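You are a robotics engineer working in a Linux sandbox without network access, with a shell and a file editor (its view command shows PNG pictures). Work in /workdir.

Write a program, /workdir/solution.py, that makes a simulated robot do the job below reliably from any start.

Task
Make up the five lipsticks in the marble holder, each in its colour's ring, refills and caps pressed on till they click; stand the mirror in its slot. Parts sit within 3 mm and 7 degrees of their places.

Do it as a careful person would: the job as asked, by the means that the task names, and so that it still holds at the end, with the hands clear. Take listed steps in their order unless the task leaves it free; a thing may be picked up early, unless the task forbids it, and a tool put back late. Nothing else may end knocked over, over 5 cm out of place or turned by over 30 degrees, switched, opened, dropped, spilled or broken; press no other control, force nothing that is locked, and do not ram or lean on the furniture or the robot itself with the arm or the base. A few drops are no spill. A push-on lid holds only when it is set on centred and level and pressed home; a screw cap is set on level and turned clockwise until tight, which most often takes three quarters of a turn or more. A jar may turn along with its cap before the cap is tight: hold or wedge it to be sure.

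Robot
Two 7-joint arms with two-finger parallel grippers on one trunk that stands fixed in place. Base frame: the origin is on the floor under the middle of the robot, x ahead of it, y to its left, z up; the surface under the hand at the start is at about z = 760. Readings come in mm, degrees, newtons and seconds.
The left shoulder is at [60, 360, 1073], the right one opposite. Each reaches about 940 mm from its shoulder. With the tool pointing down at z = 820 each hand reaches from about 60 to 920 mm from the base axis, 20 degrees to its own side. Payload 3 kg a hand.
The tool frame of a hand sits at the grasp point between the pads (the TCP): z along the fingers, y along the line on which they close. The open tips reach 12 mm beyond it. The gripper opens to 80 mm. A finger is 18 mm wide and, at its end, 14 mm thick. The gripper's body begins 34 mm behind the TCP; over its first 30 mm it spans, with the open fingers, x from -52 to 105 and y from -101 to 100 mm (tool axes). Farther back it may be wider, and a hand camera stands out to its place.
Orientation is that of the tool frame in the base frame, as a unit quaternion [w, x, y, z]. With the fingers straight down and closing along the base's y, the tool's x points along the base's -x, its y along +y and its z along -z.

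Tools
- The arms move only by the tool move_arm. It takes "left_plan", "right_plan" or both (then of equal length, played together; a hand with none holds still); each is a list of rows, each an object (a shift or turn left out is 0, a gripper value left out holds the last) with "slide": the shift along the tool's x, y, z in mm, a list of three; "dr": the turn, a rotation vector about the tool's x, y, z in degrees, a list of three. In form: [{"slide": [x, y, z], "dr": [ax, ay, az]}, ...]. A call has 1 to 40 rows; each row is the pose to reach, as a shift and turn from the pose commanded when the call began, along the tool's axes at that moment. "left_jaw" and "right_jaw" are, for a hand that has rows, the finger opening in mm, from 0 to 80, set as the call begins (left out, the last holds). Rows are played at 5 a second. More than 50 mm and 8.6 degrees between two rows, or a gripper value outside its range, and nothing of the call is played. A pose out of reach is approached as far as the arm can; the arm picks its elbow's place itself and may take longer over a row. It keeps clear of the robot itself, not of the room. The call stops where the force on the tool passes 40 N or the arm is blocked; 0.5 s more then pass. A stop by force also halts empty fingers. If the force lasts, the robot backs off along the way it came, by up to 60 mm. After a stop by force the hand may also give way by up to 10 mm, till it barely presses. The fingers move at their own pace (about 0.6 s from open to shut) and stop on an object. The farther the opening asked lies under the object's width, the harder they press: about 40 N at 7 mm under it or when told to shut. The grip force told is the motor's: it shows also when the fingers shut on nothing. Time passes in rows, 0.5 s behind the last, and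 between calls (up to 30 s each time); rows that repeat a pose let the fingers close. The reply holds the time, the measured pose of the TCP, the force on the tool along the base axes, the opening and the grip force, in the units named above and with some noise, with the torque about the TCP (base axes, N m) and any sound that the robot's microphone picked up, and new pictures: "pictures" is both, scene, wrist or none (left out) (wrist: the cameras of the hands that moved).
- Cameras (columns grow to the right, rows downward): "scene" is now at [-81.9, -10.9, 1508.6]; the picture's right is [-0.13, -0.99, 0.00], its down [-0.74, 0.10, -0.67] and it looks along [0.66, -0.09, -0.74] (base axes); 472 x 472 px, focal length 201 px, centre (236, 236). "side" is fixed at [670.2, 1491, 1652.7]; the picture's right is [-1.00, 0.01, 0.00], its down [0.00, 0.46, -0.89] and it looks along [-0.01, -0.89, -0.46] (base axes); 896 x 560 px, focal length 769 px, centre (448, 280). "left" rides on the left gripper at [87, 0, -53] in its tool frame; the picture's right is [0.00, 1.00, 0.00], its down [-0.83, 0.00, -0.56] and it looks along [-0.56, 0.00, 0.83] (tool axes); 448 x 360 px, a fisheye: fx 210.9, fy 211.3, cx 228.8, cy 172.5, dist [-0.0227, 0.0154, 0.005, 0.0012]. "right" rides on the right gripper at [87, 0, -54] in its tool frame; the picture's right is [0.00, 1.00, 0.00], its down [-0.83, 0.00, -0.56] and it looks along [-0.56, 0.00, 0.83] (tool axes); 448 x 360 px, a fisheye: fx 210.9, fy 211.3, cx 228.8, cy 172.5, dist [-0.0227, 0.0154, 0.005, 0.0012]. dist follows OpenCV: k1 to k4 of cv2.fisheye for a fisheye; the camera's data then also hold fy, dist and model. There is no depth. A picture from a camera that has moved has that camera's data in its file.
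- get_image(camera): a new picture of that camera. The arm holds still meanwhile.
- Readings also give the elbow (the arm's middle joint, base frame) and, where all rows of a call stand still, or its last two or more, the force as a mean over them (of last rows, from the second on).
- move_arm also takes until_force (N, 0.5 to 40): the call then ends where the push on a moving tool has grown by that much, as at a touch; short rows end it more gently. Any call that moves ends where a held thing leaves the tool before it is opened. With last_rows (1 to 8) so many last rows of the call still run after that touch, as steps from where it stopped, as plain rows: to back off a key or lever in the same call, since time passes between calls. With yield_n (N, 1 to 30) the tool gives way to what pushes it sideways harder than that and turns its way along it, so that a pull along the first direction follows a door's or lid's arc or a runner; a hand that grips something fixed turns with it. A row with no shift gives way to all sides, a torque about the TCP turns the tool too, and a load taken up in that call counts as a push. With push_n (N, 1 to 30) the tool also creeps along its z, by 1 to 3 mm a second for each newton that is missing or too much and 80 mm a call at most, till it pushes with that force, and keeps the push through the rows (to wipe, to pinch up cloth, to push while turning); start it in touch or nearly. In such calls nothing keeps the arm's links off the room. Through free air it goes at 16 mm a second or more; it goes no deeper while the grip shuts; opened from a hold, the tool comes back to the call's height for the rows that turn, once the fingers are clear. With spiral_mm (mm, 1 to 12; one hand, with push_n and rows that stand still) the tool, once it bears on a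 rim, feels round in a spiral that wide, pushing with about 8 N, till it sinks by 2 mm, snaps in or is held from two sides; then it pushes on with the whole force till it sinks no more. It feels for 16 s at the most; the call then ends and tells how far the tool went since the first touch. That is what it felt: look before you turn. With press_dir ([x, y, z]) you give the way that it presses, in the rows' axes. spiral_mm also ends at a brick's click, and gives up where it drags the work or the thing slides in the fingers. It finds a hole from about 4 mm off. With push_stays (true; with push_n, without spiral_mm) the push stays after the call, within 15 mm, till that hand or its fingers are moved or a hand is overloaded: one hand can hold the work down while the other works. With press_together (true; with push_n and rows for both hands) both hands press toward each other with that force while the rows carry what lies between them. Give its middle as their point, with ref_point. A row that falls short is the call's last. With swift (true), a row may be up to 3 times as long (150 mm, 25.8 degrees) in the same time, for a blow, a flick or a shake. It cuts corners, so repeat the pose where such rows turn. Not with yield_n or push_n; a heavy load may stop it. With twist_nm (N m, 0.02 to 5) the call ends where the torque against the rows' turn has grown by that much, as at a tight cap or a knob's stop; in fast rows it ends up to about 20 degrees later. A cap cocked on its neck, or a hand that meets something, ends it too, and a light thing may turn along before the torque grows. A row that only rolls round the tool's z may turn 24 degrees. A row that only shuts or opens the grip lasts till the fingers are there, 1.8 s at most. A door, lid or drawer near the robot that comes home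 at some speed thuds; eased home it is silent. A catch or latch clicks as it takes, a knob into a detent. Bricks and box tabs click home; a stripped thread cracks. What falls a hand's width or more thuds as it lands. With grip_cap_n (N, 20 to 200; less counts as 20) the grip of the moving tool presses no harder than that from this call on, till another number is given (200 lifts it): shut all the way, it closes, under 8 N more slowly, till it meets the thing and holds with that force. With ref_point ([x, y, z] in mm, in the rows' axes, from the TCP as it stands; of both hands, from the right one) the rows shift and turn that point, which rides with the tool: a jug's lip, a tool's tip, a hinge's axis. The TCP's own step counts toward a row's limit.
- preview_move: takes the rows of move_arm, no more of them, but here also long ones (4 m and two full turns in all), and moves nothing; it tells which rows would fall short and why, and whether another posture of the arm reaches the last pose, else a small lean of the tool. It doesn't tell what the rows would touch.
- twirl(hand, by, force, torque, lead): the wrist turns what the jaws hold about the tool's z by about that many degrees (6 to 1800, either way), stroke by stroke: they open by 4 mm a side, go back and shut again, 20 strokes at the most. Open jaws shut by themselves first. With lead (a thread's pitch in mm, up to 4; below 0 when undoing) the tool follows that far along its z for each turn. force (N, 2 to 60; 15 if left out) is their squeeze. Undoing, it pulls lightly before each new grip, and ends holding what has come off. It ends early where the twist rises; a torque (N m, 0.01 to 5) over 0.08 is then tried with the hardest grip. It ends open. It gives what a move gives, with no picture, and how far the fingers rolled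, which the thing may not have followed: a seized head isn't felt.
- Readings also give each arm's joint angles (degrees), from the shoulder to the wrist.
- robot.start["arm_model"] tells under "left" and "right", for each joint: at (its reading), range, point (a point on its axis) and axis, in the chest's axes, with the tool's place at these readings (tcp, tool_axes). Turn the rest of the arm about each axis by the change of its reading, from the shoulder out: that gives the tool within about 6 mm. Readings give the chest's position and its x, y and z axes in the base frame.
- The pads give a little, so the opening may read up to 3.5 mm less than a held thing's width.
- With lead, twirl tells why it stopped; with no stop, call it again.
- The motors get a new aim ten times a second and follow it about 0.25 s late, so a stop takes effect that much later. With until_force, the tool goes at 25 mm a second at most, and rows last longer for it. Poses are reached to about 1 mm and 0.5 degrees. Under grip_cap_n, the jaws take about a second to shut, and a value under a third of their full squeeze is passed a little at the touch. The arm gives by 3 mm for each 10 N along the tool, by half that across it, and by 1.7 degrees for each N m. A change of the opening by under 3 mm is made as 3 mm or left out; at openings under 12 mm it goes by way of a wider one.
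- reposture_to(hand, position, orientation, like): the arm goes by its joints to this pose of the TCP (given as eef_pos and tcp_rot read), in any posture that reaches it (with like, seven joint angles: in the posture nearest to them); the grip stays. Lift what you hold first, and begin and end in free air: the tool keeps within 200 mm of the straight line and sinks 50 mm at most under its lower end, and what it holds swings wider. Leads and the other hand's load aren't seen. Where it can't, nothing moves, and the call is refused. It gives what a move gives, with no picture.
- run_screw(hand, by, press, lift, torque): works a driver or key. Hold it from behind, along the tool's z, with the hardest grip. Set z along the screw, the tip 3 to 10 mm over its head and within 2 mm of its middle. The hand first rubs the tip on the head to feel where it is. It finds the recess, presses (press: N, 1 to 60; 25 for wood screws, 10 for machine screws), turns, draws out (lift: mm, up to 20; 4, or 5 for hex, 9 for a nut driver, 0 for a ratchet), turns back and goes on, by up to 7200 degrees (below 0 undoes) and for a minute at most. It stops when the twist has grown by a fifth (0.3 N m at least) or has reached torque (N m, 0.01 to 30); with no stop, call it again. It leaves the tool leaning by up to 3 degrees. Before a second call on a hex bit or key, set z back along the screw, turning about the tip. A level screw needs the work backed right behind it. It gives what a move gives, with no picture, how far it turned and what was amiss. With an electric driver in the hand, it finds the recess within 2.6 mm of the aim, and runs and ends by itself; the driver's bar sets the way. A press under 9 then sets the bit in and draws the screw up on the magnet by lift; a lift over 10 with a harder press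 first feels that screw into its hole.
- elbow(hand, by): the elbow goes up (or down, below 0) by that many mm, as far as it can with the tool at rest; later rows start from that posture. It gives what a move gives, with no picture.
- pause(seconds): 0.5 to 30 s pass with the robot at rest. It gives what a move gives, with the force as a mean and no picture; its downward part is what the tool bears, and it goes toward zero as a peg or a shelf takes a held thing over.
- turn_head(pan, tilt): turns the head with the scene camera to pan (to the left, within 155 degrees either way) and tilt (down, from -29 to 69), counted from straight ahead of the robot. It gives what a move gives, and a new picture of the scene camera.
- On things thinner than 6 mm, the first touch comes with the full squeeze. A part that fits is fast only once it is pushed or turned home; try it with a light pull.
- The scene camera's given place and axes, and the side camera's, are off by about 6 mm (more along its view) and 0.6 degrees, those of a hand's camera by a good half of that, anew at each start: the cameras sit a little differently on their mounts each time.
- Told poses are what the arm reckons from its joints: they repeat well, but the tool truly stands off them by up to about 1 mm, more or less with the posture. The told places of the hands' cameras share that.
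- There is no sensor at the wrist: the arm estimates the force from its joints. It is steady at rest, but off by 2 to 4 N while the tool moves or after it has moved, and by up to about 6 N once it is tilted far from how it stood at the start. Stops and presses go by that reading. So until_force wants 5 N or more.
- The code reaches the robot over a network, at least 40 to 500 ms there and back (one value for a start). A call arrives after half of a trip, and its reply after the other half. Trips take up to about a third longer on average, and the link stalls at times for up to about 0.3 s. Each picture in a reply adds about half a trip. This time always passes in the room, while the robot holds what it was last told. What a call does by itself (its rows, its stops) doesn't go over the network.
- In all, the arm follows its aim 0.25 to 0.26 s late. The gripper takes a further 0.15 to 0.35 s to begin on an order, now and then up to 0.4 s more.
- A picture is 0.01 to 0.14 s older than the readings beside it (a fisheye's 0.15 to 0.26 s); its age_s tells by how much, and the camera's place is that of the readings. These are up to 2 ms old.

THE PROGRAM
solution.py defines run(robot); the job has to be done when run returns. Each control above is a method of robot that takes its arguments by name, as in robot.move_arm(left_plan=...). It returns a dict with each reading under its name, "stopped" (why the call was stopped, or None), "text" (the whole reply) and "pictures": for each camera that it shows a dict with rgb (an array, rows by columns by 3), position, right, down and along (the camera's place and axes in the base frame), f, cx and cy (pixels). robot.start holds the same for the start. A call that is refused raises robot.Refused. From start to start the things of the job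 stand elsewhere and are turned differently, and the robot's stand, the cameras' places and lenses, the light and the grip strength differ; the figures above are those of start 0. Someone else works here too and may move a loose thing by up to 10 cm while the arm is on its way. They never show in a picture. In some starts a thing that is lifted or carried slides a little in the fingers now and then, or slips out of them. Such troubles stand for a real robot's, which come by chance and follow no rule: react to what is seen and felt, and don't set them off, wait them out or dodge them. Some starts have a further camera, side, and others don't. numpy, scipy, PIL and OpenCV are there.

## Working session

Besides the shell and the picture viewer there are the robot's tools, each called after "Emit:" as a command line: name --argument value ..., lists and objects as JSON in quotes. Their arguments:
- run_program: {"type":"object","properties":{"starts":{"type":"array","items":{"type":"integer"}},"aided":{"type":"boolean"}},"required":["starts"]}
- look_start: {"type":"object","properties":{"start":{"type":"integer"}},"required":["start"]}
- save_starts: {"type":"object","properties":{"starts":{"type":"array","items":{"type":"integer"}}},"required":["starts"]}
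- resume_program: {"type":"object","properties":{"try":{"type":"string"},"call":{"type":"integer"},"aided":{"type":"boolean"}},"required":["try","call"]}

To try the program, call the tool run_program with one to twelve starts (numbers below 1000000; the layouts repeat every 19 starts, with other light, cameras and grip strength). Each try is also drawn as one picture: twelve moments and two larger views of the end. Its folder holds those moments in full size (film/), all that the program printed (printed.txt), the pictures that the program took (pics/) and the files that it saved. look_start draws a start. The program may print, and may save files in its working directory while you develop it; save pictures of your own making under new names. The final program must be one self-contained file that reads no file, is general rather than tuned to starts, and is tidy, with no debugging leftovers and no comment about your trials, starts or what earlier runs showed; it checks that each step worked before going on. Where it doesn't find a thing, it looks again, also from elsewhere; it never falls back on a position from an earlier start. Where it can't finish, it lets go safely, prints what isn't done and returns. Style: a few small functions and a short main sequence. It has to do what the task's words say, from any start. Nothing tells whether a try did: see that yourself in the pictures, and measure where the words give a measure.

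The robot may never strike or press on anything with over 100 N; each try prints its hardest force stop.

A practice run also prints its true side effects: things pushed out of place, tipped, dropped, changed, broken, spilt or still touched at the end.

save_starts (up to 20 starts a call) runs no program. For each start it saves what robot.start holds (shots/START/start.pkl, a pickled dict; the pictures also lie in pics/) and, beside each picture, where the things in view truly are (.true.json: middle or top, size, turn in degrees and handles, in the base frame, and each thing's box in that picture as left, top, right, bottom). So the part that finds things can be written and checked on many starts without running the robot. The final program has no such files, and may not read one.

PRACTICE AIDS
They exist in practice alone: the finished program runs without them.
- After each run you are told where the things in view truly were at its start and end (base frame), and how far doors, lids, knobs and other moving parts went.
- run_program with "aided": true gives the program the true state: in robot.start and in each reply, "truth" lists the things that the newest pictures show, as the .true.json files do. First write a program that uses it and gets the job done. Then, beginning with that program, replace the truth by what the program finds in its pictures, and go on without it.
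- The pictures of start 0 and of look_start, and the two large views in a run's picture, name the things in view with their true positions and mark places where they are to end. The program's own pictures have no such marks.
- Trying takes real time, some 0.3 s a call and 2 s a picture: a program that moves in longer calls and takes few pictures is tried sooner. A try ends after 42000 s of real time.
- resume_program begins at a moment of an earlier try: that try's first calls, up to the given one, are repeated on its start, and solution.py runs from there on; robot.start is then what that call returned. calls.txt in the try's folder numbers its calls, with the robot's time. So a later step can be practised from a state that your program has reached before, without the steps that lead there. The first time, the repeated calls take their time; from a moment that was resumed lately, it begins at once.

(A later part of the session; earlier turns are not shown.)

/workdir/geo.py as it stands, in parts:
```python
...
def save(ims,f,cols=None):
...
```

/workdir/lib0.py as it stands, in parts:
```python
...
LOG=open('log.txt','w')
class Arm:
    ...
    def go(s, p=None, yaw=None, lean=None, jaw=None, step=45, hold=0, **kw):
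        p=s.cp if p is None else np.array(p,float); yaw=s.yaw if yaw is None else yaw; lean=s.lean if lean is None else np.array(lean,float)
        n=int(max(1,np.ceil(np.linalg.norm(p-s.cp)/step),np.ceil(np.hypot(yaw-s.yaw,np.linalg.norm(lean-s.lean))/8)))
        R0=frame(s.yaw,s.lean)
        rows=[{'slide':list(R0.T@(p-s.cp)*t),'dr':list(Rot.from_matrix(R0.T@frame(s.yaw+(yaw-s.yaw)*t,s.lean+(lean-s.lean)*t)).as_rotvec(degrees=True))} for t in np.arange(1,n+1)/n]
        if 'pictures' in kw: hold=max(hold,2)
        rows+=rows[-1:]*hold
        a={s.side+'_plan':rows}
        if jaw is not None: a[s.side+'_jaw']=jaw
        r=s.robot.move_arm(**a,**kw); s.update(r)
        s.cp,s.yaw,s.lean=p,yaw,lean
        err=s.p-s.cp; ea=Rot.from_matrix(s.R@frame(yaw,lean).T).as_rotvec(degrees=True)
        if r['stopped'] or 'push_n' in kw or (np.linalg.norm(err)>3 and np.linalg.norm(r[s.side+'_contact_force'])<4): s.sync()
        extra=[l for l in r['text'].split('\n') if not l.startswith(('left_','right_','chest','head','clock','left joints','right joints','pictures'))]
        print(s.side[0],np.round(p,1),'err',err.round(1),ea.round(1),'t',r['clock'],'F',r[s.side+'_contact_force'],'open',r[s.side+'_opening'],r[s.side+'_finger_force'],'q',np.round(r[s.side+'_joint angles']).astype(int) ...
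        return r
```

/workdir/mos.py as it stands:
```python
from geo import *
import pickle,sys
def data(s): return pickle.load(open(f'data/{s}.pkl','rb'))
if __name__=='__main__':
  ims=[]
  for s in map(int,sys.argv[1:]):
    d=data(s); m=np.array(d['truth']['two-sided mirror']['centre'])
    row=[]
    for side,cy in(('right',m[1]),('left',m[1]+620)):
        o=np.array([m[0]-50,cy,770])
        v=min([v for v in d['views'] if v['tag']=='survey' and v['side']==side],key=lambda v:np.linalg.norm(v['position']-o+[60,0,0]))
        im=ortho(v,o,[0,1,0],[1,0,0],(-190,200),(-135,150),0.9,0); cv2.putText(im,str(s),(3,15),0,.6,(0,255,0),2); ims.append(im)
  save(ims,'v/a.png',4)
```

```bash
cd /workdir && cut -c1-330 runs/011_start2/log.txt | sed -n '3,120p' | sed 's/stops so far.*N//'
```

```text
r [ 501. -318.  900.] err [0.  0.4 0.6] [-0.2 -0.2  0. ] t 6.6 F [-0.7, -0.3, 1.3] open 33.9 0.0 q [ 13   0  -7 148   0  32 -84] {"right joints allow a turn about the tool's z of": [200.0, -120.0]}
r [ 501. -318.  797.] err [ 6.1  1.1 14.1] [ 0.3 -3.9 -0.3] t 8.2 F [-0.5, 0.7, 28.8] open 33.9 0.1 q [ 11  15  -4 149   5  12 -88] {"right joints allow a turn about the tool's z of": [250.0, -170.0]}
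r [ 501. -318.  797.] err [ 5.9  1.3 13.9] [ 0.3 -4.1 -0.3] t 10.7 F [-0.4, -0.6, 30.6] open 15.4 26.0 q [ 11  15  -4 149   5  12 -88] {"right joints allow a turn about the tool's z of": [250.0, -170.0]}
r [ 501. -318.  900.] err [ 0.2 -0.2 -0.3] [ 0.   0.  -0.3] t 12.0 F [1.6, 0.2, -2.1] open 15.4 25.9 q [ 12   0  -6 148   0  32 -84] {"right joints allow a turn about the tool's z of": [200.0, -120.0]}
r [467.5  67.7 900. ] err [ 0.2  0.1 -0.2] [ 0.2 -0.1  0.3] t 15.5 F [0.1, -0.7, 0.7] open 15.4 25.9 q [ 44  20   3 118  -1  41  63] {"right joints allow a turn about the tool's z of": [60.0, -310.0]}
r [467.5  67.7 824. ] err [-0.1 -0.2 -0.1] [ 0.1 -0.2 -0.1] t 17.0 F [1.4, -0.7, -0.2] open 15.4 25.7 q [ 44  29   2 118  -2  32  64] {"right joints allow a turn about the tool's z of": [90.0, -310.0]}
r [467.5  67.7 803. ] err [ 1.8 -0.1  9. ] [ 0.2 -0.3 -0.2] t 18.7 F [-1.8, -6.2, 19.2] open 15.4 25.9 q [ 44  31   2 118  -2  31  64] {"right joints allow a turn about the tool's z of": [90.0, -310.0]}
r [467.5  67.7 798. ] err [ 1.1 -0.1 12.4] [ 0.1 -0.1 -0.1] t 20.6 F [-0.1, -1.8, 2.2] open 15.4 26.2 q [ 44  31   2 118  -2  31  64] {"right joints allow a turn about the tool's z of": [90.0, -310.0]} stopped in row 5 (right hand): the force on the tool changed by as much as was asked; the commanded pose now lies on the row's l
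r [468.6  67.6 810.4] err [-0.8  0.6  0.1] [ 0.1 -0.  -0.1] t 22.7 F [-0.1, 0.1, -0.1] open 32.3 0.0 q [ 44  31   2 118  -2  31  64] {"right joints allow a turn about the tool's z of": [90.0, -310.0]}
r [467.5  67.7 900. ] err [-0.2  0.3 -0.7] [ 0.1 -0.  -0.1] t 23.8 F [0.0, 0.3, -1.3] open 32.3 0.1 q [ 44  20   3 118  -2  41  64] {"right joints allow a turn about the tool's z of": [60.0, -310.0]}
r [ 450. -300. 1000.] err [-0.8  0.3  0.7] [0.3 0.  0.2] t 26.3 F [0.0, 0.5, 1.5] open 32.3 0.1 q [ 24 -22 -15 152  -7  49  14] {"right joints allow a turn about the tool's z of": [110.0, -260.0]}
l [575.5 364.6 880. ] err [ 0.2 -0.2  0.9] [0. 0. 0.] t 31.1 F [0.6, 1.7, -0.3] open 26.7 0.0 q [ 30  14 -30 134  13  34 118] {"left joints allow a turn about the tool's z of": [340.0, 0.0]}
l [575.5 364.6 779. ] err [ 0.  -0.2  1. ] [-0.2 -0.1  0. ] t 32.8 F [1.2, 1.4, 1.1] open 26.7 0.1 q [ 26  30 -23 131  30  24 106] {"left joints allow a turn about the tool's z of": [360.0, -30.0]}
l [575.5 364.6 779. ] err [ 0.  -0.1  1. ] [-0.1  0.1  0. ] t 35.3 F [1.4, 1.5, 0.8] open 15.4 26.2 q [ 26  30 -23 131  29  24 107] {"left joints allow a turn about the tool's z of": [360.0, -30.0]}
l [575.5 364.6 900. ] err [0.  0.1 0.5] [0. 0. 0.] t 37.0 F [0.6, 0.5, -0.7] open 15.4 26.1 q [ 36  12 -36 134  12  37 119] {"left joints allow a turn about the tool's z of": [340.0, 0.0]}
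r [470.  -67.7 999.5] err [-0.1  0.9  0.5] [0.  0.1 0. ] t 39.0 F [-0.5, -4.9, -0.5] open 28.3 0.1 q [ 51  -6 -23 143  66  40 -24] {"right joints allow a turn about the tool's z of": [140.0, -180.0]}
l [470.   0. 940.] err [ 0.6 -0.6  0.6] [ 0.1 -0.1  0.3] t 45.4 F [-1.0, -0.6, -0.7] open 15.4 26.2 q [  35    7    1  136   81   35 -122] {"left joints allow a turn about the tool's z of": [80.0, -240.0]}
r [470.  -53.6 985.4] err [-0.8  0.8 -0.5] [0.  0.1 0. ] t 46.7 F [0.3, -4.8, -0.7] open 28.3 0.0 q [ 52  -3 -22 142  70  39 -27] {"right joints allow a turn about the tool's z of": [140.0, -180.0]}
r [470.  -19.7 951.5] err [-0.7  0.7 -0.3] [0.  0.1 0. ] t 48.6 F [0.3, -4.2, -0.9] open 28.3 0.0 q [ 54   4 -20 138  79  38 -32] {"right joints allow a turn about the tool's z of": [150.0, -170.0]}
r [470.  -19.7 951.5] err [-0.7 -0.  -0.1] [ 0.   0.  -0.1] t 51.3 F [-1.3, -6.2, -0.3] open 15.4 25.5 q [ 54   4 -20 138  79  38 -32] {"right joints allow a turn about the tool's z of": [150.0, -170.0]}
l [470.   0. 940.] err [ 0.7 -0.1  0.7] [0.1 0.  0.1] t 53.3 F [0.0, -0.3, -1.6] open 28.3 0.2 q [  35    7    1  136   80   35 -122] {"left joints allow a turn about the tool's z of": [80.0, -240.0]}
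l [470.   35.4 975.4] err [ 0.5 -0.2  0.6] [0.1 0.  0.1] t 54.4 F [-0.6, -0.5, -1.4] open 28.3 0.1 q [  33   -1   -1  140   74   38 -118] {"left joints allow a turn about the tool's z of": [90.0, -230.0]}
r [470.  -19.7 951.5] err [-1.   0.7 -0.2] [0.  0.1 0. ] t 55.7 F [-0.5, -4.4, -0.5] open 15.4 26.2 q [ 54   4 -20 138  79  38 -32] {"right joints allow a turn about the tool's z of": [150.0, -170.0]}
l [ 450.  300. 1000.] err [-0.1  0.   0.7] [ 0.1 -0.1  0.2] t 59.1 F [2.0, 0.6, 0.7] open 28.3 0.1 q [  5 -21   4 152   2  49   8] {"left joints allow a turn about the tool's z of": [260.0, -150.0]}
r [467.5  67.7 940. ] err [-0.6  0.7  0. ] [-0.1 -0.2  0. ] t 60.9 F [-0.6, -0.1, 0.0] open 15.4 25.7 q [ 74  19 -28 117  12  47  55] {"right joints allow a turn about the tool's z of": [90.0, -270.0]}
r [467.5  67.7 843. ] err [-0.8  0.6 -0.3] [-0.1  0.   0.1] t 62.6 F [-0.8, 1.5, 0.9] open 15.4 25.9 q [ 70  29 -23 118  19  36  50] {"right joints allow a turn about the tool's z of": [90.0, -310.0]}
r [467.5  67.7 831. ] err [-1.   1.3  0. ] [-0.1  0.   0.1] t 64.6 F [-0.4, 1.3, 1.3] open 15.4 26.1 q [ 69  30 -22 118  19  35  50] {"right joints allow a turn about the tool's z of": [90.0, -310.0]}
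r [467.5  67.7 829.5] err [-0.8  0.9  0.4] [-0.1  0.   0.1] t 65.9 F [-0.5, 1.1, 1.5] open 15.4 26.8 q [ 69  31 -22 118  19  35  49] {"right joints allow a turn about the tool's z of": [90.0, -310.0]}
r [467.5  67.7 828. ] err [-1.3  0.8  0.8] [0.  0.  0.1] t 67.2 F [-0.3, 1.5, 4.1] open 15.4 25.9 q [ 69  31 -22 118  20  35  49] {"right joints allow a turn about the tool's z of": [90.0, -310.0]}
r [467.5  67.7 826.5] err [-1.2  1.   2.2] [0.  0.  0.1] t 68.5 F [-0.6, 1.0, 6.0] open 15.4 25.8 q [ 69  31 -22 118  20  35  49] {"right joints allow a turn about the tool's z of": [90.0, -310.0]}
r [467.5  67.7 825. ] err [-0.9  1.2  3.5] [ 0.1 -0.1  0.1] t 69.8 F [-1.0, 0.7, 9.9] open 15.4 26.2 q [ 69  31 -22 118  20  35  49] {"right joints allow a turn about the tool's z of": [90.0, -310.0]}
r [467.5  67.7 823.5] err [-0.3  1.4  5.1] [ 0.1 -0.1  0.1] t 71.0 F [-1.7, 0.4, 12.1] open 15.4 25.9 q [ 69  31 -22 118  20  35  49] {"right joints allow a turn about the tool's z of": [90.0, -310.0]}
r [467.5  67.7 822. ] err [-0.3  1.5  6.6] [ 0.1 -0.   0.1] t 72.3 F [-2.6, -0.2, 14.2] open 15.4 26.1 q [ 69  31 -22 118  20  35  49] {"right joints allow a turn about the tool's z of": [90.0, -310.0]}
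r [467.5  67.7 820.5] err [-0.1  1.7  7.9] [ 0.1 -0.1  0.1] t 73.6 F [-3.6, -1.5, 18.3] open 15.4 25.6 q [ 69  31 -22 117  20  35  49] {"right joints allow a turn about the tool's z of": [90.0, -310.0]}
r [467.5  67.7 819. ] err [-0.1  1.7  8.2] [ 0.1 -0.1  0.1] t 74.9 F [-3.6, -2.6, 18.4] open 15.4 25.9 q [ 69  31 -22 117  20  35  49] {"right joints allow a turn about the tool's z of": [90.0, -310.0], 'heard': 'snap'} heard: snap
r [467.5  67.7 817.5] err [0.1 1.6 9.5] [ 0.1 -0.1  0.1] t 76.2 F [-3.9, -2.8, 20.2] open 15.4 25.8 q [ 68  31 -22 117  20  35  49] {"right joints allow a turn about the tool's z of": [90.0, -310.0]}
r [467.5  67.7 816. ] err [ 0.1  1.5 10.5] [ 0.1 -0.2  0. ] t 77.5 F [-4.0, -4.4, 24.2] open 15.4 26.0 q [ 69  31 -22 117  20  35  49] {"right joints allow a turn about the tool's z of": [90.0, -310.0]}
r [467.5  67.7 814.5] err [ 0.   1.3 11.8] [ 0.1 -0.4  0. ] t 78.7 F [-3.4, -3.6, 26.1] open 15.4 25.8 q [ 69  31 -22 118  20  34  49] {"right joints allow a turn about the tool's z of": [90.0, -310.0]}
r [467.5  67.7 813. ] err [0.2 1.2 9.2] [ 0.1 -0.2  0. ] t 80.0 F [-2.6, -3.5, 20.1] open 15.5 25.9 q [ 68  32 -22 117  20  34  49] {"right joints allow a turn about the tool's z of": [90.0, -310.0]}
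clock: 80.0
left_eef_pos: [450.2, 299.3, 1000.5]
left_tcp_rot: [0.002, -0.001, 1.0, 0.0]
left_contact_force: [0.4, 0.3, 0.0]
left_mean force: [0.29, 0.14, -0.14]
left_moment: [0.12, -0.14, 0.15]
left_opening: 28.3
left_finger_force: 0.1
left_joint angles: [5.1, -21.2, 3.7, 152.3, 1.8, 48.7, 7.5]
left_elbow: [22.1, 358.1, 1396.9]
right_eef_pos: [467.7, 68.9, 822.2]
right_tcp_rot: [0.002, 0.139, 0.99, 0.001]
right_contact_force: [-2.6, -3.5, 20.1]
right_mean force: [-3.01, -4.13, 21.76]
right_moment: [-0.13, 0.06, 0.37]
right_opening: 15.5
right_finger_force: 25.9
right_joint angles: [68.4, 31.7, -21.6, 117.4, 19.9, 34.2, 49.1]
right_elbow: [173.0, -155.9, 1302.0]
right joints allow a turn about the tool's z of: [90.0, -310.0]
chest position: [-0.3, -0.1, 1073.0]
chest axes: [[1.0, 0.0, 0.0004], [0.0, 1.0, 0.0001], [-0.0004, -0.0001, 1.0]]
r [467.5  67.7 823. ] err [-0.5  0.3 -0.3] [-0.1  0.   0.1] t 81.3 F [0.4, -0.1, 1.0] open 15.5 25.9 q [ 70  32 -23 117  21  35  48] {"right joints allow a turn about the tool's z of": [90.0, -310.0]}
r [467.5  67.7 823. ] err [-0.5  0.4 -0.2] [-0.1  0.   0.1] t 83.5 F [0.2, 0.2, 0.6] open 28.5 0.0 q [ 70  32 -23 117  21  35  48] {"right joints allow a turn about the tool's z of": [90.0, -310.0]}
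r [467.5  67.7 900. ] err [-0.9  0.4 -0.3] [-0.1  0.   0.1] t 85.0 F [-0.9, 1.5, 0.7] open 28.5 0.2 q [ 72  23 -27 118  15  43  52] {"right joints allow a turn about the tool's z of": [90.0, -310.0]}
r [ 450. -300. 1000.] err [-0.1  0.4  0.4] [-0.2  0.2  0.1] t 87.7 F [-1.1, 1.1, -0.2] open 28.5 0.1 q [ 52 -28 -43 151 -24  53  27] {"right joints allow a turn about the tool's z of": [100.0, -270.0]}
r [ 441.2 -347.9  880. ] err [ 0.2 -0.1  0.8] [-0.1  0.2  0.4] t 90.2 F [-0.8, -0.3, 0.2] open 31.5 0.1 q [ 72 -19 -77 158 -37  32 -44] {"right joints allow a turn about the tool's z of": [180.0, -190.0]}
r [ 441.2 -347.9  779. ] err [-0.1  0.4  4.3] [-0.2  0.3  0.2] t 92.1 F [-1.2, 0.3, 1.8] open 31.7 0.6 q [ 126  -23 -136  153  -58   19  -28] {"right joints allow a turn about the tool's z of": [170.0, -190.0], ' stopped in row 5 (right hand): the for
r [ 441.1 -347.5  783.3] err [0.  0.  0.1] [-0.1 -0.1  0. ] t 94.4 F [-0.5, 0.8, 0.9] open 21.0 25.5 q [ 126  -23 -136  153  -58   19  -28] {"right joints allow a turn about the tool's z of": [170.0, -190.0], '
r [ 441.2 -347.9  900. ] err [-0.1 -0.2 -0.1] [-0.1 -0.1  0. ] t 96.4 F [-0.9, 0.2, -0.2] open 21.0 25.9 q [ 65 -22 -69 157 -36  36 -44] {"right joints allow a turn about the tool's z of": [180.0, -190.0], '
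l [ 470.    65.8 1001.5] err [ 0.6 -0.8  0.8] [0.4 0.  0.1] t 98.4 F [-2.0, 0.2, -2.3] open 34.2 0.1 q [ 28  -6   0 142  68  42 -24] {"left joints allow a turn about the tool's z of": [180.0, -140.0], '
r [470.   0. 940.] err [-1.   0.6 -0.7] [-0.1 -0.1 -0.1] t 100.7 F [0.9, -4.5, 0.0] open 21.0 26.3 q [ 134  -45 -103  144  -14    6  -58] {"right joints allow a turn about the tool's z of": [240.0, -190.0], '
l [470.   51.6 987.4] err [ 0.8 -0.5  0.5] [0.3 0.  0.1] t 102.1 F [-0.4, -0.6, -0.4] open 34.2 0.1 q [ 30  -3   0 141  71  40 -26] {"left joints allow a turn about the tool's z of": [180.0, -140.0], '
l [470.   23.3 959.1] err [ 0.9 -0.3  0.5] [ 0.1 -0.4  0.2] t 103.8 F [-1.2, 0.4, -0.9] open 34.2 0.0 q [ 31   2   2 139  77  37 -31] {"left joints allow a turn about the tool's z of": [170.0, -140.0], '
l [470.   23.3 959.1] err [ 1.2  1.6 -0.8] [ 0.3 -0.3  0.2] t 106.3 F [-0.5, 4.5, -2.0] open 21.4 26.1 q [ 31   3   2 139  77  37 -31] {"left joints allow a turn about the tool's z of": [170.0, -140.0], '
r [470.   0. 940.] err [ 1.  -2.7  1.1] [ 0.2 -0.2 -0.2] t 109.1 F [1.1, -3.3, -0.1] open 33.9 0.0 q [ 133  -45 -102  144  -14    6  -58] {"right joints allow a turn about the tool's z of": [240.0, -190.0], '
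r [470.  -35.4 975.4] err [-0.8  3.4 -1.9] [-0.1 -0.1 -0.1] t 110.2 F [0.7, -2.2, -1.0] open 33.9 0.1 q [121 -45 -93 147 -14  12 -58] {"right joints allow a turn about the tool's z of": [240.0, -190.0], '
l [470.   23.3 959.1] err [ 0.8 -0.3  0.6] [ 0.1 -0.4  0. ] t 111.4 F [0.6, 0.8, -1.2] open 21.4 25.9 q [ 31   3   2 139  77  37 -31] {"left joints allow a turn about the tool's z of": [170.0, -140.0], '
r [ 450. -300. 1000.] err [ 1.3 -0.4  0.5] [0. 0. 0.] t 114.8 F [-0.9, 0.2, 1.0] open 33.9 0.0 q [ 49 -27 -41 151 -22  52  26] {"right joints allow a turn about the tool's z of": [100.0, -270.0], '
l [467.5  67.7 940. ] err [0.9 0.1 0.7] [-0.  -0.2  0. ] t 116.7 F [1.3, 1.3, -0.7] open 21.4 25.3 q [ 34   3   2 136   0  41  20] {"left joints allow a turn about the tool's z of": [230.0, -100.0], '
l [467.5  67.7 889. ] err [ 1.1 -0.   0.7] [-0.1 -0.2  0. ] t 118.2 F [0.9, 2.1, -0.3] open 21.4 26.0 q [ 34   9   2 137   0  33  20] {"left joints allow a turn about the tool's z of": [270.0, -100.0], '
l [467.5  67.7 837. ] err [ 1.4 -0.9 26.5] [-0.1 -0.2  0. ] t 122.1 F [-0.4, 1.5, 0.3] open 21.4 25.7 q [ 34  13   2 137  -1  30  20] {"left joints allow a turn about the tool's z of": [270.0, -140.0], ' stopped in row 16 (left hand): the force on the
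l [468.9  66.8 862. ] err [-0.2  0.7  1.1] [-0.1  0.1 -0. ] t 123.4 F [0.0, 0.7, 3.9] open 21.4 26.3 q [ 34  13   2 137  -1  29  20] {"left joints allow a turn about the tool's z of": [270.0, -140.0], '
l [468.9  66.8 860.5] err [-0.4  0.8 -0.5] [-0. -0. -0.] t 124.7 F [-0.5, 1.1, -0.6] open 21.4 26.0 q [ 34  14   2 137  -1  29  20] {"left joints allow a turn about the tool's z of": [270.0, -140.0], '
l [468.9  66.8 859. ] err [-0.2  0.6  0.2] [-0. -0. -0.] t 125.9 F [-0.3, 1.5, -1.4] open 21.4 25.9 q [ 34  14   2 137  -1  29  20] {"left joints allow a turn about the tool's z of": [270.0, -140.0], '
l [468.9  66.8 857.5] err [-0.3  0.6 -0.4] [-0. -0. -0.] t 127.3 F [-0.3, 1.9, -0.8] open 21.4 26.2 q [ 34  14   2 137  -1  29  20] {"left joints allow a turn about the tool's z of": [270.0, -140.0], '
l [468.9  66.8 856. ] err [-0.2  0.8  0. ] [-0. -0. -0.] t 128.6 F [-0.2, 1.7, -0.6] open 21.3 26.1 q [ 34  14   2 137  -1  28  20] {"left joints allow a turn about the tool's z of": [270.0, -140.0], '
l [468.9  66.8 854.5] err [-0.2  0.3  0.1] [-0. -0. -0.] t 129.9 F [-0.2, 1.6, -1.1] open 21.3 25.9 q [ 34  14   2 137  -1  28  20] {"left joints allow a turn about the tool's z of": [270.0, -140.0], '
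l [468.9  66.8 853. ] err [-0.1  0.6  0.3] [-0. -0. -0.] t 131.2 F [-0.1, 0.9, -1.3] open 21.3 26.2 q [ 34  14   2 137  -1  28  20] {"left joints allow a turn about the tool's z of": [270.0, -140.0], '
l [468.9  66.8 851.5] err [-0.4  0.4 -0.4] [-0. -0. -0.] t 132.5 F [0.5, 0.8, -1.4] open 21.3 26.2 q [ 34  15   2 137  -1  28  20] {"left joints allow a turn about the tool's z of": [270.0, -140.0], '
l [468.9  66.8 850. ] err [-0.4  0.4  0.2] [-0. -0. -0.] t 133.8 F [0.6, 1.8, -1.8] open 21.3 26.4 q [ 34  15   2 137  -1  28  20] {"left joints allow a turn about the tool's z of": [270.0, -140.0], '
l [468.9  66.8 848.5] err [-0.3  0.5 -0.1] [-0. -0. -0.] t 135.0 F [1.1, 1.1, -1.7] open 21.3 26.0 q [ 34  15   2 137  -1  28  20] {"left joints allow a turn about the tool's z of": [270.0, -140.0], '
l [468.9  66.8 847. ] err [-0.3  0.4  0.3] [-0. -0. -0.] t 136.3 F [1.0, 1.2, -1.8] open 21.3 25.9 q [ 34  15   2 137  -1  27  20] {"left joints allow a turn about the tool's z of": [270.0, -140.0], '
l [468.9  66.8 845.5] err [-0.3  0.2  0.3] [-0. -0. -0.] t 137.6 F [1.2, 0.7, -2.0] open 21.3 26.4 q [ 34  16   2 137  -1  27  20] {"left joints allow a turn about the tool's z of": [270.0, -140.0], '
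clock: 137.6
left_eef_pos: [468.6, 67.0, 845.8]
left_tcp_rot: [0.002, 0.139, 0.99, -0.001]
left_contact_force: [1.2, 0.7, -2.0]
left_mean force: [0.94, 0.89, -1.44]
left_moment: [-0.01, 0.03, 0.3]
left_opening: 21.3
left_finger_force: 26.4
left_joint angles: [33.7, 15.5, 1.8, 137.1, -0.9, 27.2, 20.3]
left_elbow: [194.9, 267.0, 1355.1]
right_eef_pos: [451.4, -300.1, 1000.5]
right_tcp_rot: [0.0, -0.003, 1.0, 0.0]
right_contact_force: [-1.2, -0.6, 1.2]
right_mean force: [-1.16, -0.61, 1.17]
right_moment: [-0.12, -0.13, 0.12]
right_opening: 33.9
right_finger_force: 0.1
right_joint angles: [49.1, -27.0, -40.6, 151.2, -22.1, 52.1, 25.4]
right_elbow: [43.1, -462.2, 1382.9]
left joints allow a turn about the tool's z of: [270.0, -140.0]
chest position: [0.1, 0.0, 1073.0]
chest axes: [[1.0, 0.0, 0.0], [0.0, 1.0, 0.0], [0.0, 0.0, 1.0]]

l [468.9  66.8 855.5] err [-0.6  0.5 -0.2] [-0. -0. -0.] t 138.9 F [0.4, 2.3, -1.1] open 21.3 25.8 q [ 34  14   2 137  -1  28  20] {"left joints allow a turn about the tool's z of": [270.0, -140.0], '
l [468.9  66.8 855.5] err [-0.6  0.4 -0.2] [-0. -0. -0.] t 140.9 F [0.6, 2.2, -0.8] open 34.2 0.0 q [ 34  14   2 137  -1  28  20] {"left joints allow a turn about the tool's z of": [270.0, -140.0], '
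```

```bash
cd /workdir
grep -v -E '^(clock|left|right|chest|$)' runs/011_start2/log.txt | cut -c1-30 | grep -n -E "843\.|889\." ; python3 - <<'E'
s=open('/workdir/lib0.py').read()
s=s.replace(",{k:v for k,v in r.items() if not k.startswith(('left_','right_','chest','head','clock','pictures','text','truth','stopped'))}","")
s=s.replace("'left joints','right joints','pictures'))]","'left joints','right joints','pictures','stops so'))]")
open('/workdir/lib0.py','w').write(s)
E
cat > solution.py <<'E'
import sys; sys.path.insert(0,'/workdir')
from lib0 import *
def run(robot):
    T=Arm(robot,'left'); c=np.array([467.3,67.9,0])
    T.go(jaw=0,hold=6,grip_cap_n=200)
    for off in ([0,0],[1.5,0],[0,-1.5],[-2.5,0],[0,2.5]):
        print('off',off,file=LOG)
        T.go(c+Z*889); T.go(c+Z*868+[*off,0],step=5,until_force=6)
        r=T.go(hold=3,push_n=9,spiral_mm=4)
        T.go(T.cp+Z*55,step=10)
    T.go(c+Z*889); T.go(c+Z*868,step=5,until_force=6)
    r=T.go(hold=3,push_n=24,spiral_mm=4)
    r=T.go(hold=3,push_n=24)
    T.go(jaw=34,hold=4); T.go(T.cp+Z*60)
E
```

```text
28:r [467.5  67.7 843. ] err [-0.
60:l [467.5  67.7 889. ] err [ 1.
```

Emit:
resume_program --try "011_start2" --call 60

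```text
start 2: the program ran to its end; ended at 238 s after 27 calls; force stops 1, the hardest at 115 N; side effects: none; picture: runs/012_start2/film.png
truly, at the start (base frame, mm): lipstick holder middle [507.0, 46.0, 773.0], turned 164.0 degrees; red lipstick case middle [473.0, 158.0, 780.0], turned -27.0 degrees; pink lipstick case middle [410.0, -280.0, 780.0], turned -167.0 degrees; orange lipstick case middle [464.0, 351.0, 785.0], turned -172.0 degrees; purple lipstick case middle [501.0, -318.0, 785.0], turned 138.0 degrees; brown lipstick case middle [475.0, 302.0, 785.0], turned 40.0 degrees; two-sided mirror middle [568.0, -330.0, 807.0], turned -90.0 degrees; red lipstick refill middle [630.0, -208.0, 768.0], turned -35.0 degrees; pink lipstick refill middle [408.0, 402.0, 768.0], turned -114.0 degrees; orange lipstick refill middle [513.0, -364.0, 773.0], turned 95.0 degrees; purple lipstick refill middle [565.0, 378.0, 773.0], turned 130.0 degrees; brown lipstick refill middle [553.0, 159.0, 768.0], turned -10.0 degrees; red lipstick cap middle [515.0, 363.0, 776.0], turned -119.0 degrees; pink lipstick cap middle [465.0, -437.0, 776.0], turned -6.0 degrees; orange lipstick cap middle [401.0, 244.0, 771.0], turned 75.0 degrees; purple lipstick cap middle [448.0, -328.0, 776.0], turned -109.0 degrees
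truly, at the end (base frame, mm): lipstick holder middle [506.0, 44.0, 773.0], turned 165.0 degrees; red lipstick case middle [473.0, 158.0, 780.0], turned -27.0 degrees; pink lipstick case middle [410.0, -280.0, 780.0], turned -167.0 degrees; orange lipstick case middle [464.0, 351.0, 785.0], turned -172.0 degrees; purple lipstick case middle [466.0, 65.0, 788.0], turned 86.0 degrees; brown lipstick case middle [475.0, 302.0, 785.0], turned 40.0 degrees; two-sided mirror middle [564.0, -330.0, 807.0], turned -90.0 degrees; red lipstick refill middle [630.0, -208.0, 768.0], turned -35.0 degrees; pink lipstick refill middle [408.0, 402.0, 768.0], turned -114.0 degrees; orange lipstick refill middle [514.0, -364.0, 773.0], turned 96.0 degrees; purple lipstick refill middle [466.0, 65.0, 822.0], turned 120.0 degrees; brown lipstick refill middle [553.0, 159.0, 768.0], turned -10.0 degrees; red lipstick cap middle [515.0, 363.0, 776.0], turned -119.0 degrees; pink lipstick cap middle [466.0, -437.0, 776.0], turned -6.0 degrees; orange lipstick cap middle [401.0, 244.0, 771.0], turned 75.0 degrees; purple lipstick cap middle [466.0, 65.0, 825.0], turned -108.0 degrees
```

```bash
cd /workdir && cut -c1-420 runs/012_start2/log.txt
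```

```text
l [468.5  67.6 889.4] err [-0.1  0.   0.1] [-0. -0. -0.] t 120.3 F [1.0, 1.7, -0.1] open 21.4 25.7 q [ 34   9   2 137   0  33  20]
off [0, 0]
l [467.3  67.9 889. ] err [0.4 0.3 0.6] [-0. -0. -0.] t 121.2 F [1.0, 2.1, -0.2] open 21.4 25.7 q [ 34   9   2 137   0  33  20]
l [467.3  67.9 868. ] err [0.3 0.2 0.6] [-0. -0. -0.] t 123.0 F [1.9, 1.0, 0.2] open 21.4 25.8 q [ 34  12   2 137  -1  30  20]
l [467.3  67.9 868. ] err [  1.5  -4.  -31.9] [ 0.9  0.1 -0.9] t 142.3 F [2.3, 12.0, 8.6] open 21.3 26.3 q [ 34  17   2 136  -3  27  21] the left tool went since the first touch: [0.7, -3.4, -0.6]
l [468.8  63.9 891.1] err [-1.8 -2.8 -3.1] [-0.8  0.2 -0.1] t 144.2 F [-0.6, 0.6, -0.3] open 21.3 26.0 q [ 33  10   3 136  -1  34  20]
off [1.5, 0]
l [467.3  67.9 889. ] err [-0.1 -0.2  0.5] [-0.  -0.1 -0.1] t 145.0 F [0.6, 0.1, -0.5] open 21.3 25.7 q [ 33   9   3 137  -1  34  19]
l [468.8  67.9 868. ] err [0.  0.  0.4] [-0.  -0.1 -0. ] t 146.7 F [1.0, 1.4, -1.2] open 21.3 25.9 q [ 33  12   3 137  -1  31  19]
l [468.8  67.9 868. ] err [  0.1  -1.2 -32.2] [-0.8  0.1  0.1] t 151.1 F [0.1, 0.0, 2.4] open 21.3 25.9 q [ 32  17   3 137   0  26  19] the left tool went since the first touch: [-0.3, 0.1, -26.3] stopped in row 4 (left hand): it sank and bears again, or is held from two sides; the commanded pose is now the measured one
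l [468.9  66.7 890.8] err [ 0.1  0.2 -0.2] [-0.  -0.  -0.1] t 153.0 F [0.6, 2.1, -0.7] open 21.3 26.0 q [ 32   9   4 137   0  33  18]
off [0, -1.5]
l [467.3  67.9 889. ] err [-0.5  0.  -0.6] [-0.  -0.  -0.1] t 153.8 F [0.6, 1.3, -0.1] open 21.3 26.1 q [ 32   9   4 138   0  33  18]
l [467.3  66.4 868. ] err [ 0.3  0.  -0.2] [-0.  0.  0.] t 155.5 F [0.9, 1.7, -0.5] open 21.3 26.1 q [ 32  12   4 137   0  30  18]
l [467.3  66.4 868. ] err [  2.1  -4.4 -32.8] [ 0.1 -0.6 -0.2] t 174.8 F [1.6, 2.9, 7.6] open 21.3 25.7 q [ 32  18   4 136  -2  26  20] the left tool went since the first touch: [1.3, -4.0, -0.4]
l [469.4  62.  890.2] err [-0.5  0.4 -3.4] [ 0.1  0.6 -0. ] t 176.7 F [1.1, 1.2, -1.4] open 21.3 26.3 q [ 32  10   4 136   0  33  19]
off [-2.5, 0]
l [467.3  67.9 889. ] err [-0.5  0.2 -0.8] [-0.  0.  0.] t 177.5 F [0.5, 0.8, -0.2] open 21.3 25.8 q [ 31   9   4 138   0  33  18]
l [464.8  67.9 868. ] err [ 1.  -0.4 11. ] [-0.  0.  0.] t 179.1 F [1.9, 1.2, 0.7] open 21.3 25.8 q [ 31  11   4 138   0  32  19] stopped in row 5 (left hand): the force on the tool changed by as much as was asked; the commanded pose now lies on the row's line, as far along as the tool got
l [465.8  67.5 879. ] err [  3.5  -5.2 -43.6] [-0.  -0.9 -0.5] t 197.7 F [1.6, 2.1, 2.1] open 21.3 25.9 q [ 32  17   4 137  -3  25  20] the left tool went since the first touch: [2.1, -4.0, -28.3] stopped in row 4 (left hand): it sank and bears again, or is held from two sides; the commanded pose is now the measured one
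l [469.3  62.3 890.4] err [ 0.1  0.3 -0.5] [ 0.   0.1 -0. ] t 199.5 F [0.6, 1.9, 0.0] open 21.3 25.9 q [ 31  10   5 137  -1  32  19]
off [0, 2.5]
l [467.3  67.9 889. ] err [-0.2  0.   0. ] [-0. -0.  0.] t 200.4 F [1.3, 1.8, -0.4] open 21.3 26.7 q [ 31   9   4 138  -1  32  19]
l [467.3  70.4 868. ] err [ 0.3  0.3 -0.6] [-0.1  0.  -0. ] t 202.2 F [-0.7, 0.8, 0.2] open 21.3 26.0 q [ 31  12   4 138  -2  29  19]
l [467.3  70.4 868. ] err [  0.9  -5.7 -32.7] [-0.9 -1.5  0.1] t 222.7 F [-0.5, 1.9, 1.9] open 21.3 26.0 q [ 31  17   4 138  -3  22  21] the left tool went since the first touch: [-0.3, -4.8, -28.6] stopped in row 4 (left hand): it sank and bears again, or is held from two sides; the commanded pose is now the measured one
l [468.2  64.7 890.3] err [ 0.2 -0.3 -1. ] [-0. -0. -0.] t 224.6 F [1.0, 1.5, -2.0] open 21.3 26.5 q [ 31   9   5 139  -2  30  20]
l [467.3  67.9 889. ] err [ 0.7  0.1 -0.5] [-0.   0.   0.1] t 225.4 F [1.2, 0.7, -1.5] open 21.3 26.0 q [ 30   9   5 139  -2  29  19]
l [467.3  67.9 868. ] err [ 0.3  0.1 -0.8] [-0.   0.   0.1] t 227.1 F [1.3, 1.6, 0.1] open 21.3 25.9 q [ 31  12   5 139  -2  26  20]
l [467.3  67.9 868. ] err [  2.2  -3.7 -34. ] [-0.1  0.2 -0.1] t 232.2 F [-0.6, 1.4, 2.5] open 21.3 25.9 q [ 31  17   4 138  -3  22  21] the left tool went since the first touch: [1.0, -3.1, -28.6] heard: snap stopped in row 4 (left hand): it sank and bears again, or is held from two sides; the commanded pose is now the measured one
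l [469.5  64.2 834. ] err [ 1.3 -1.1 -0.5] [-0.1 -0.6  0. ] t 233.7 F [-3.0, 4.6, 23.1] open 21.3 26.1 q [ 31  18   4 138  -4  22  21]
l [470.8  63.1 833.5] err [0.1 0.2 0.5] [-0. -0.  0.] t 236.6 F [1.2, 1.8, -0.8] open 34.2 0.0 q [ 31  17   4 138  -4  22  21]
l [470.8  63.1 893.5] err [ -0.8   1.5 -10.6] [ 0.2  0.3 -0. ] t 237.7 F [-0.3, 2.4, -1.5] open 34.2 0.0 q [ 30  10   5 138  -2  29  20]
```

```bash
cd /workdir
python3 - <<'E'
from mos import *
d=data(0); v=d['views'][1]; print({k:v[k] for k in v if k!='rgb'})
ims=[]
for s,i in[(1,16),(3,17),(9,6),(12,16),(14,7),(17,16)]:
    v=data(s)['views'][i]; rgb=cv2.GaussianBlur(v['rgb'].astype(np.float32),(0,0),.6)
    l=np.log(rgb+4); u=l[...,0]-l[...,1]; w=l[...,2]-l[...,1]
    p=u+.6*w; p-=np.median(p[60:220,120:330])
    g=-w
    c=(slice(10,240),slice(80,380))
    ims+=[cv2.resize(x[c],None,fx=1,fy=1) for x in(v['rgb'],np.clip(100+p*400,0,255).astype(np.uint8),np.clip(30+g*300,0,255).astype(np.uint8))]
save(ims,'v/a.png',6)
E
```

```text
{'position': array([598.3, -72.1, 944. ]), 'right': array([ 0.7645, -0.6446,  0.0034]), 'down': array([-0.5344, -0.6309,  0.5626]), 'along': array([-0.3605, -0.4319, -0.8267]), 'f': 210.9, 'cx': 228.8, 'cy': 172.5, 'fy': 211.3, 'dist': array([-0.0227,  0.0154,  0.005 ,  0.0012]), 'model': 'fisheye', 'age_s': 0.189, 'tag': 'cal', 'side': 'left', 'tcp': array([ 542.4, -139. ,  889.8]), 'R': array([[ 6.45478775e-01,  7.63770196e-01,  3.49836733e-03],
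       [ 7.63778197e-01, -6.45472775e-01, -2.78629256e-03],
       [ 1.30013651e-04,  4.47046940e-03, -9.99989999e-01]]), 'opening': 80.0}
```

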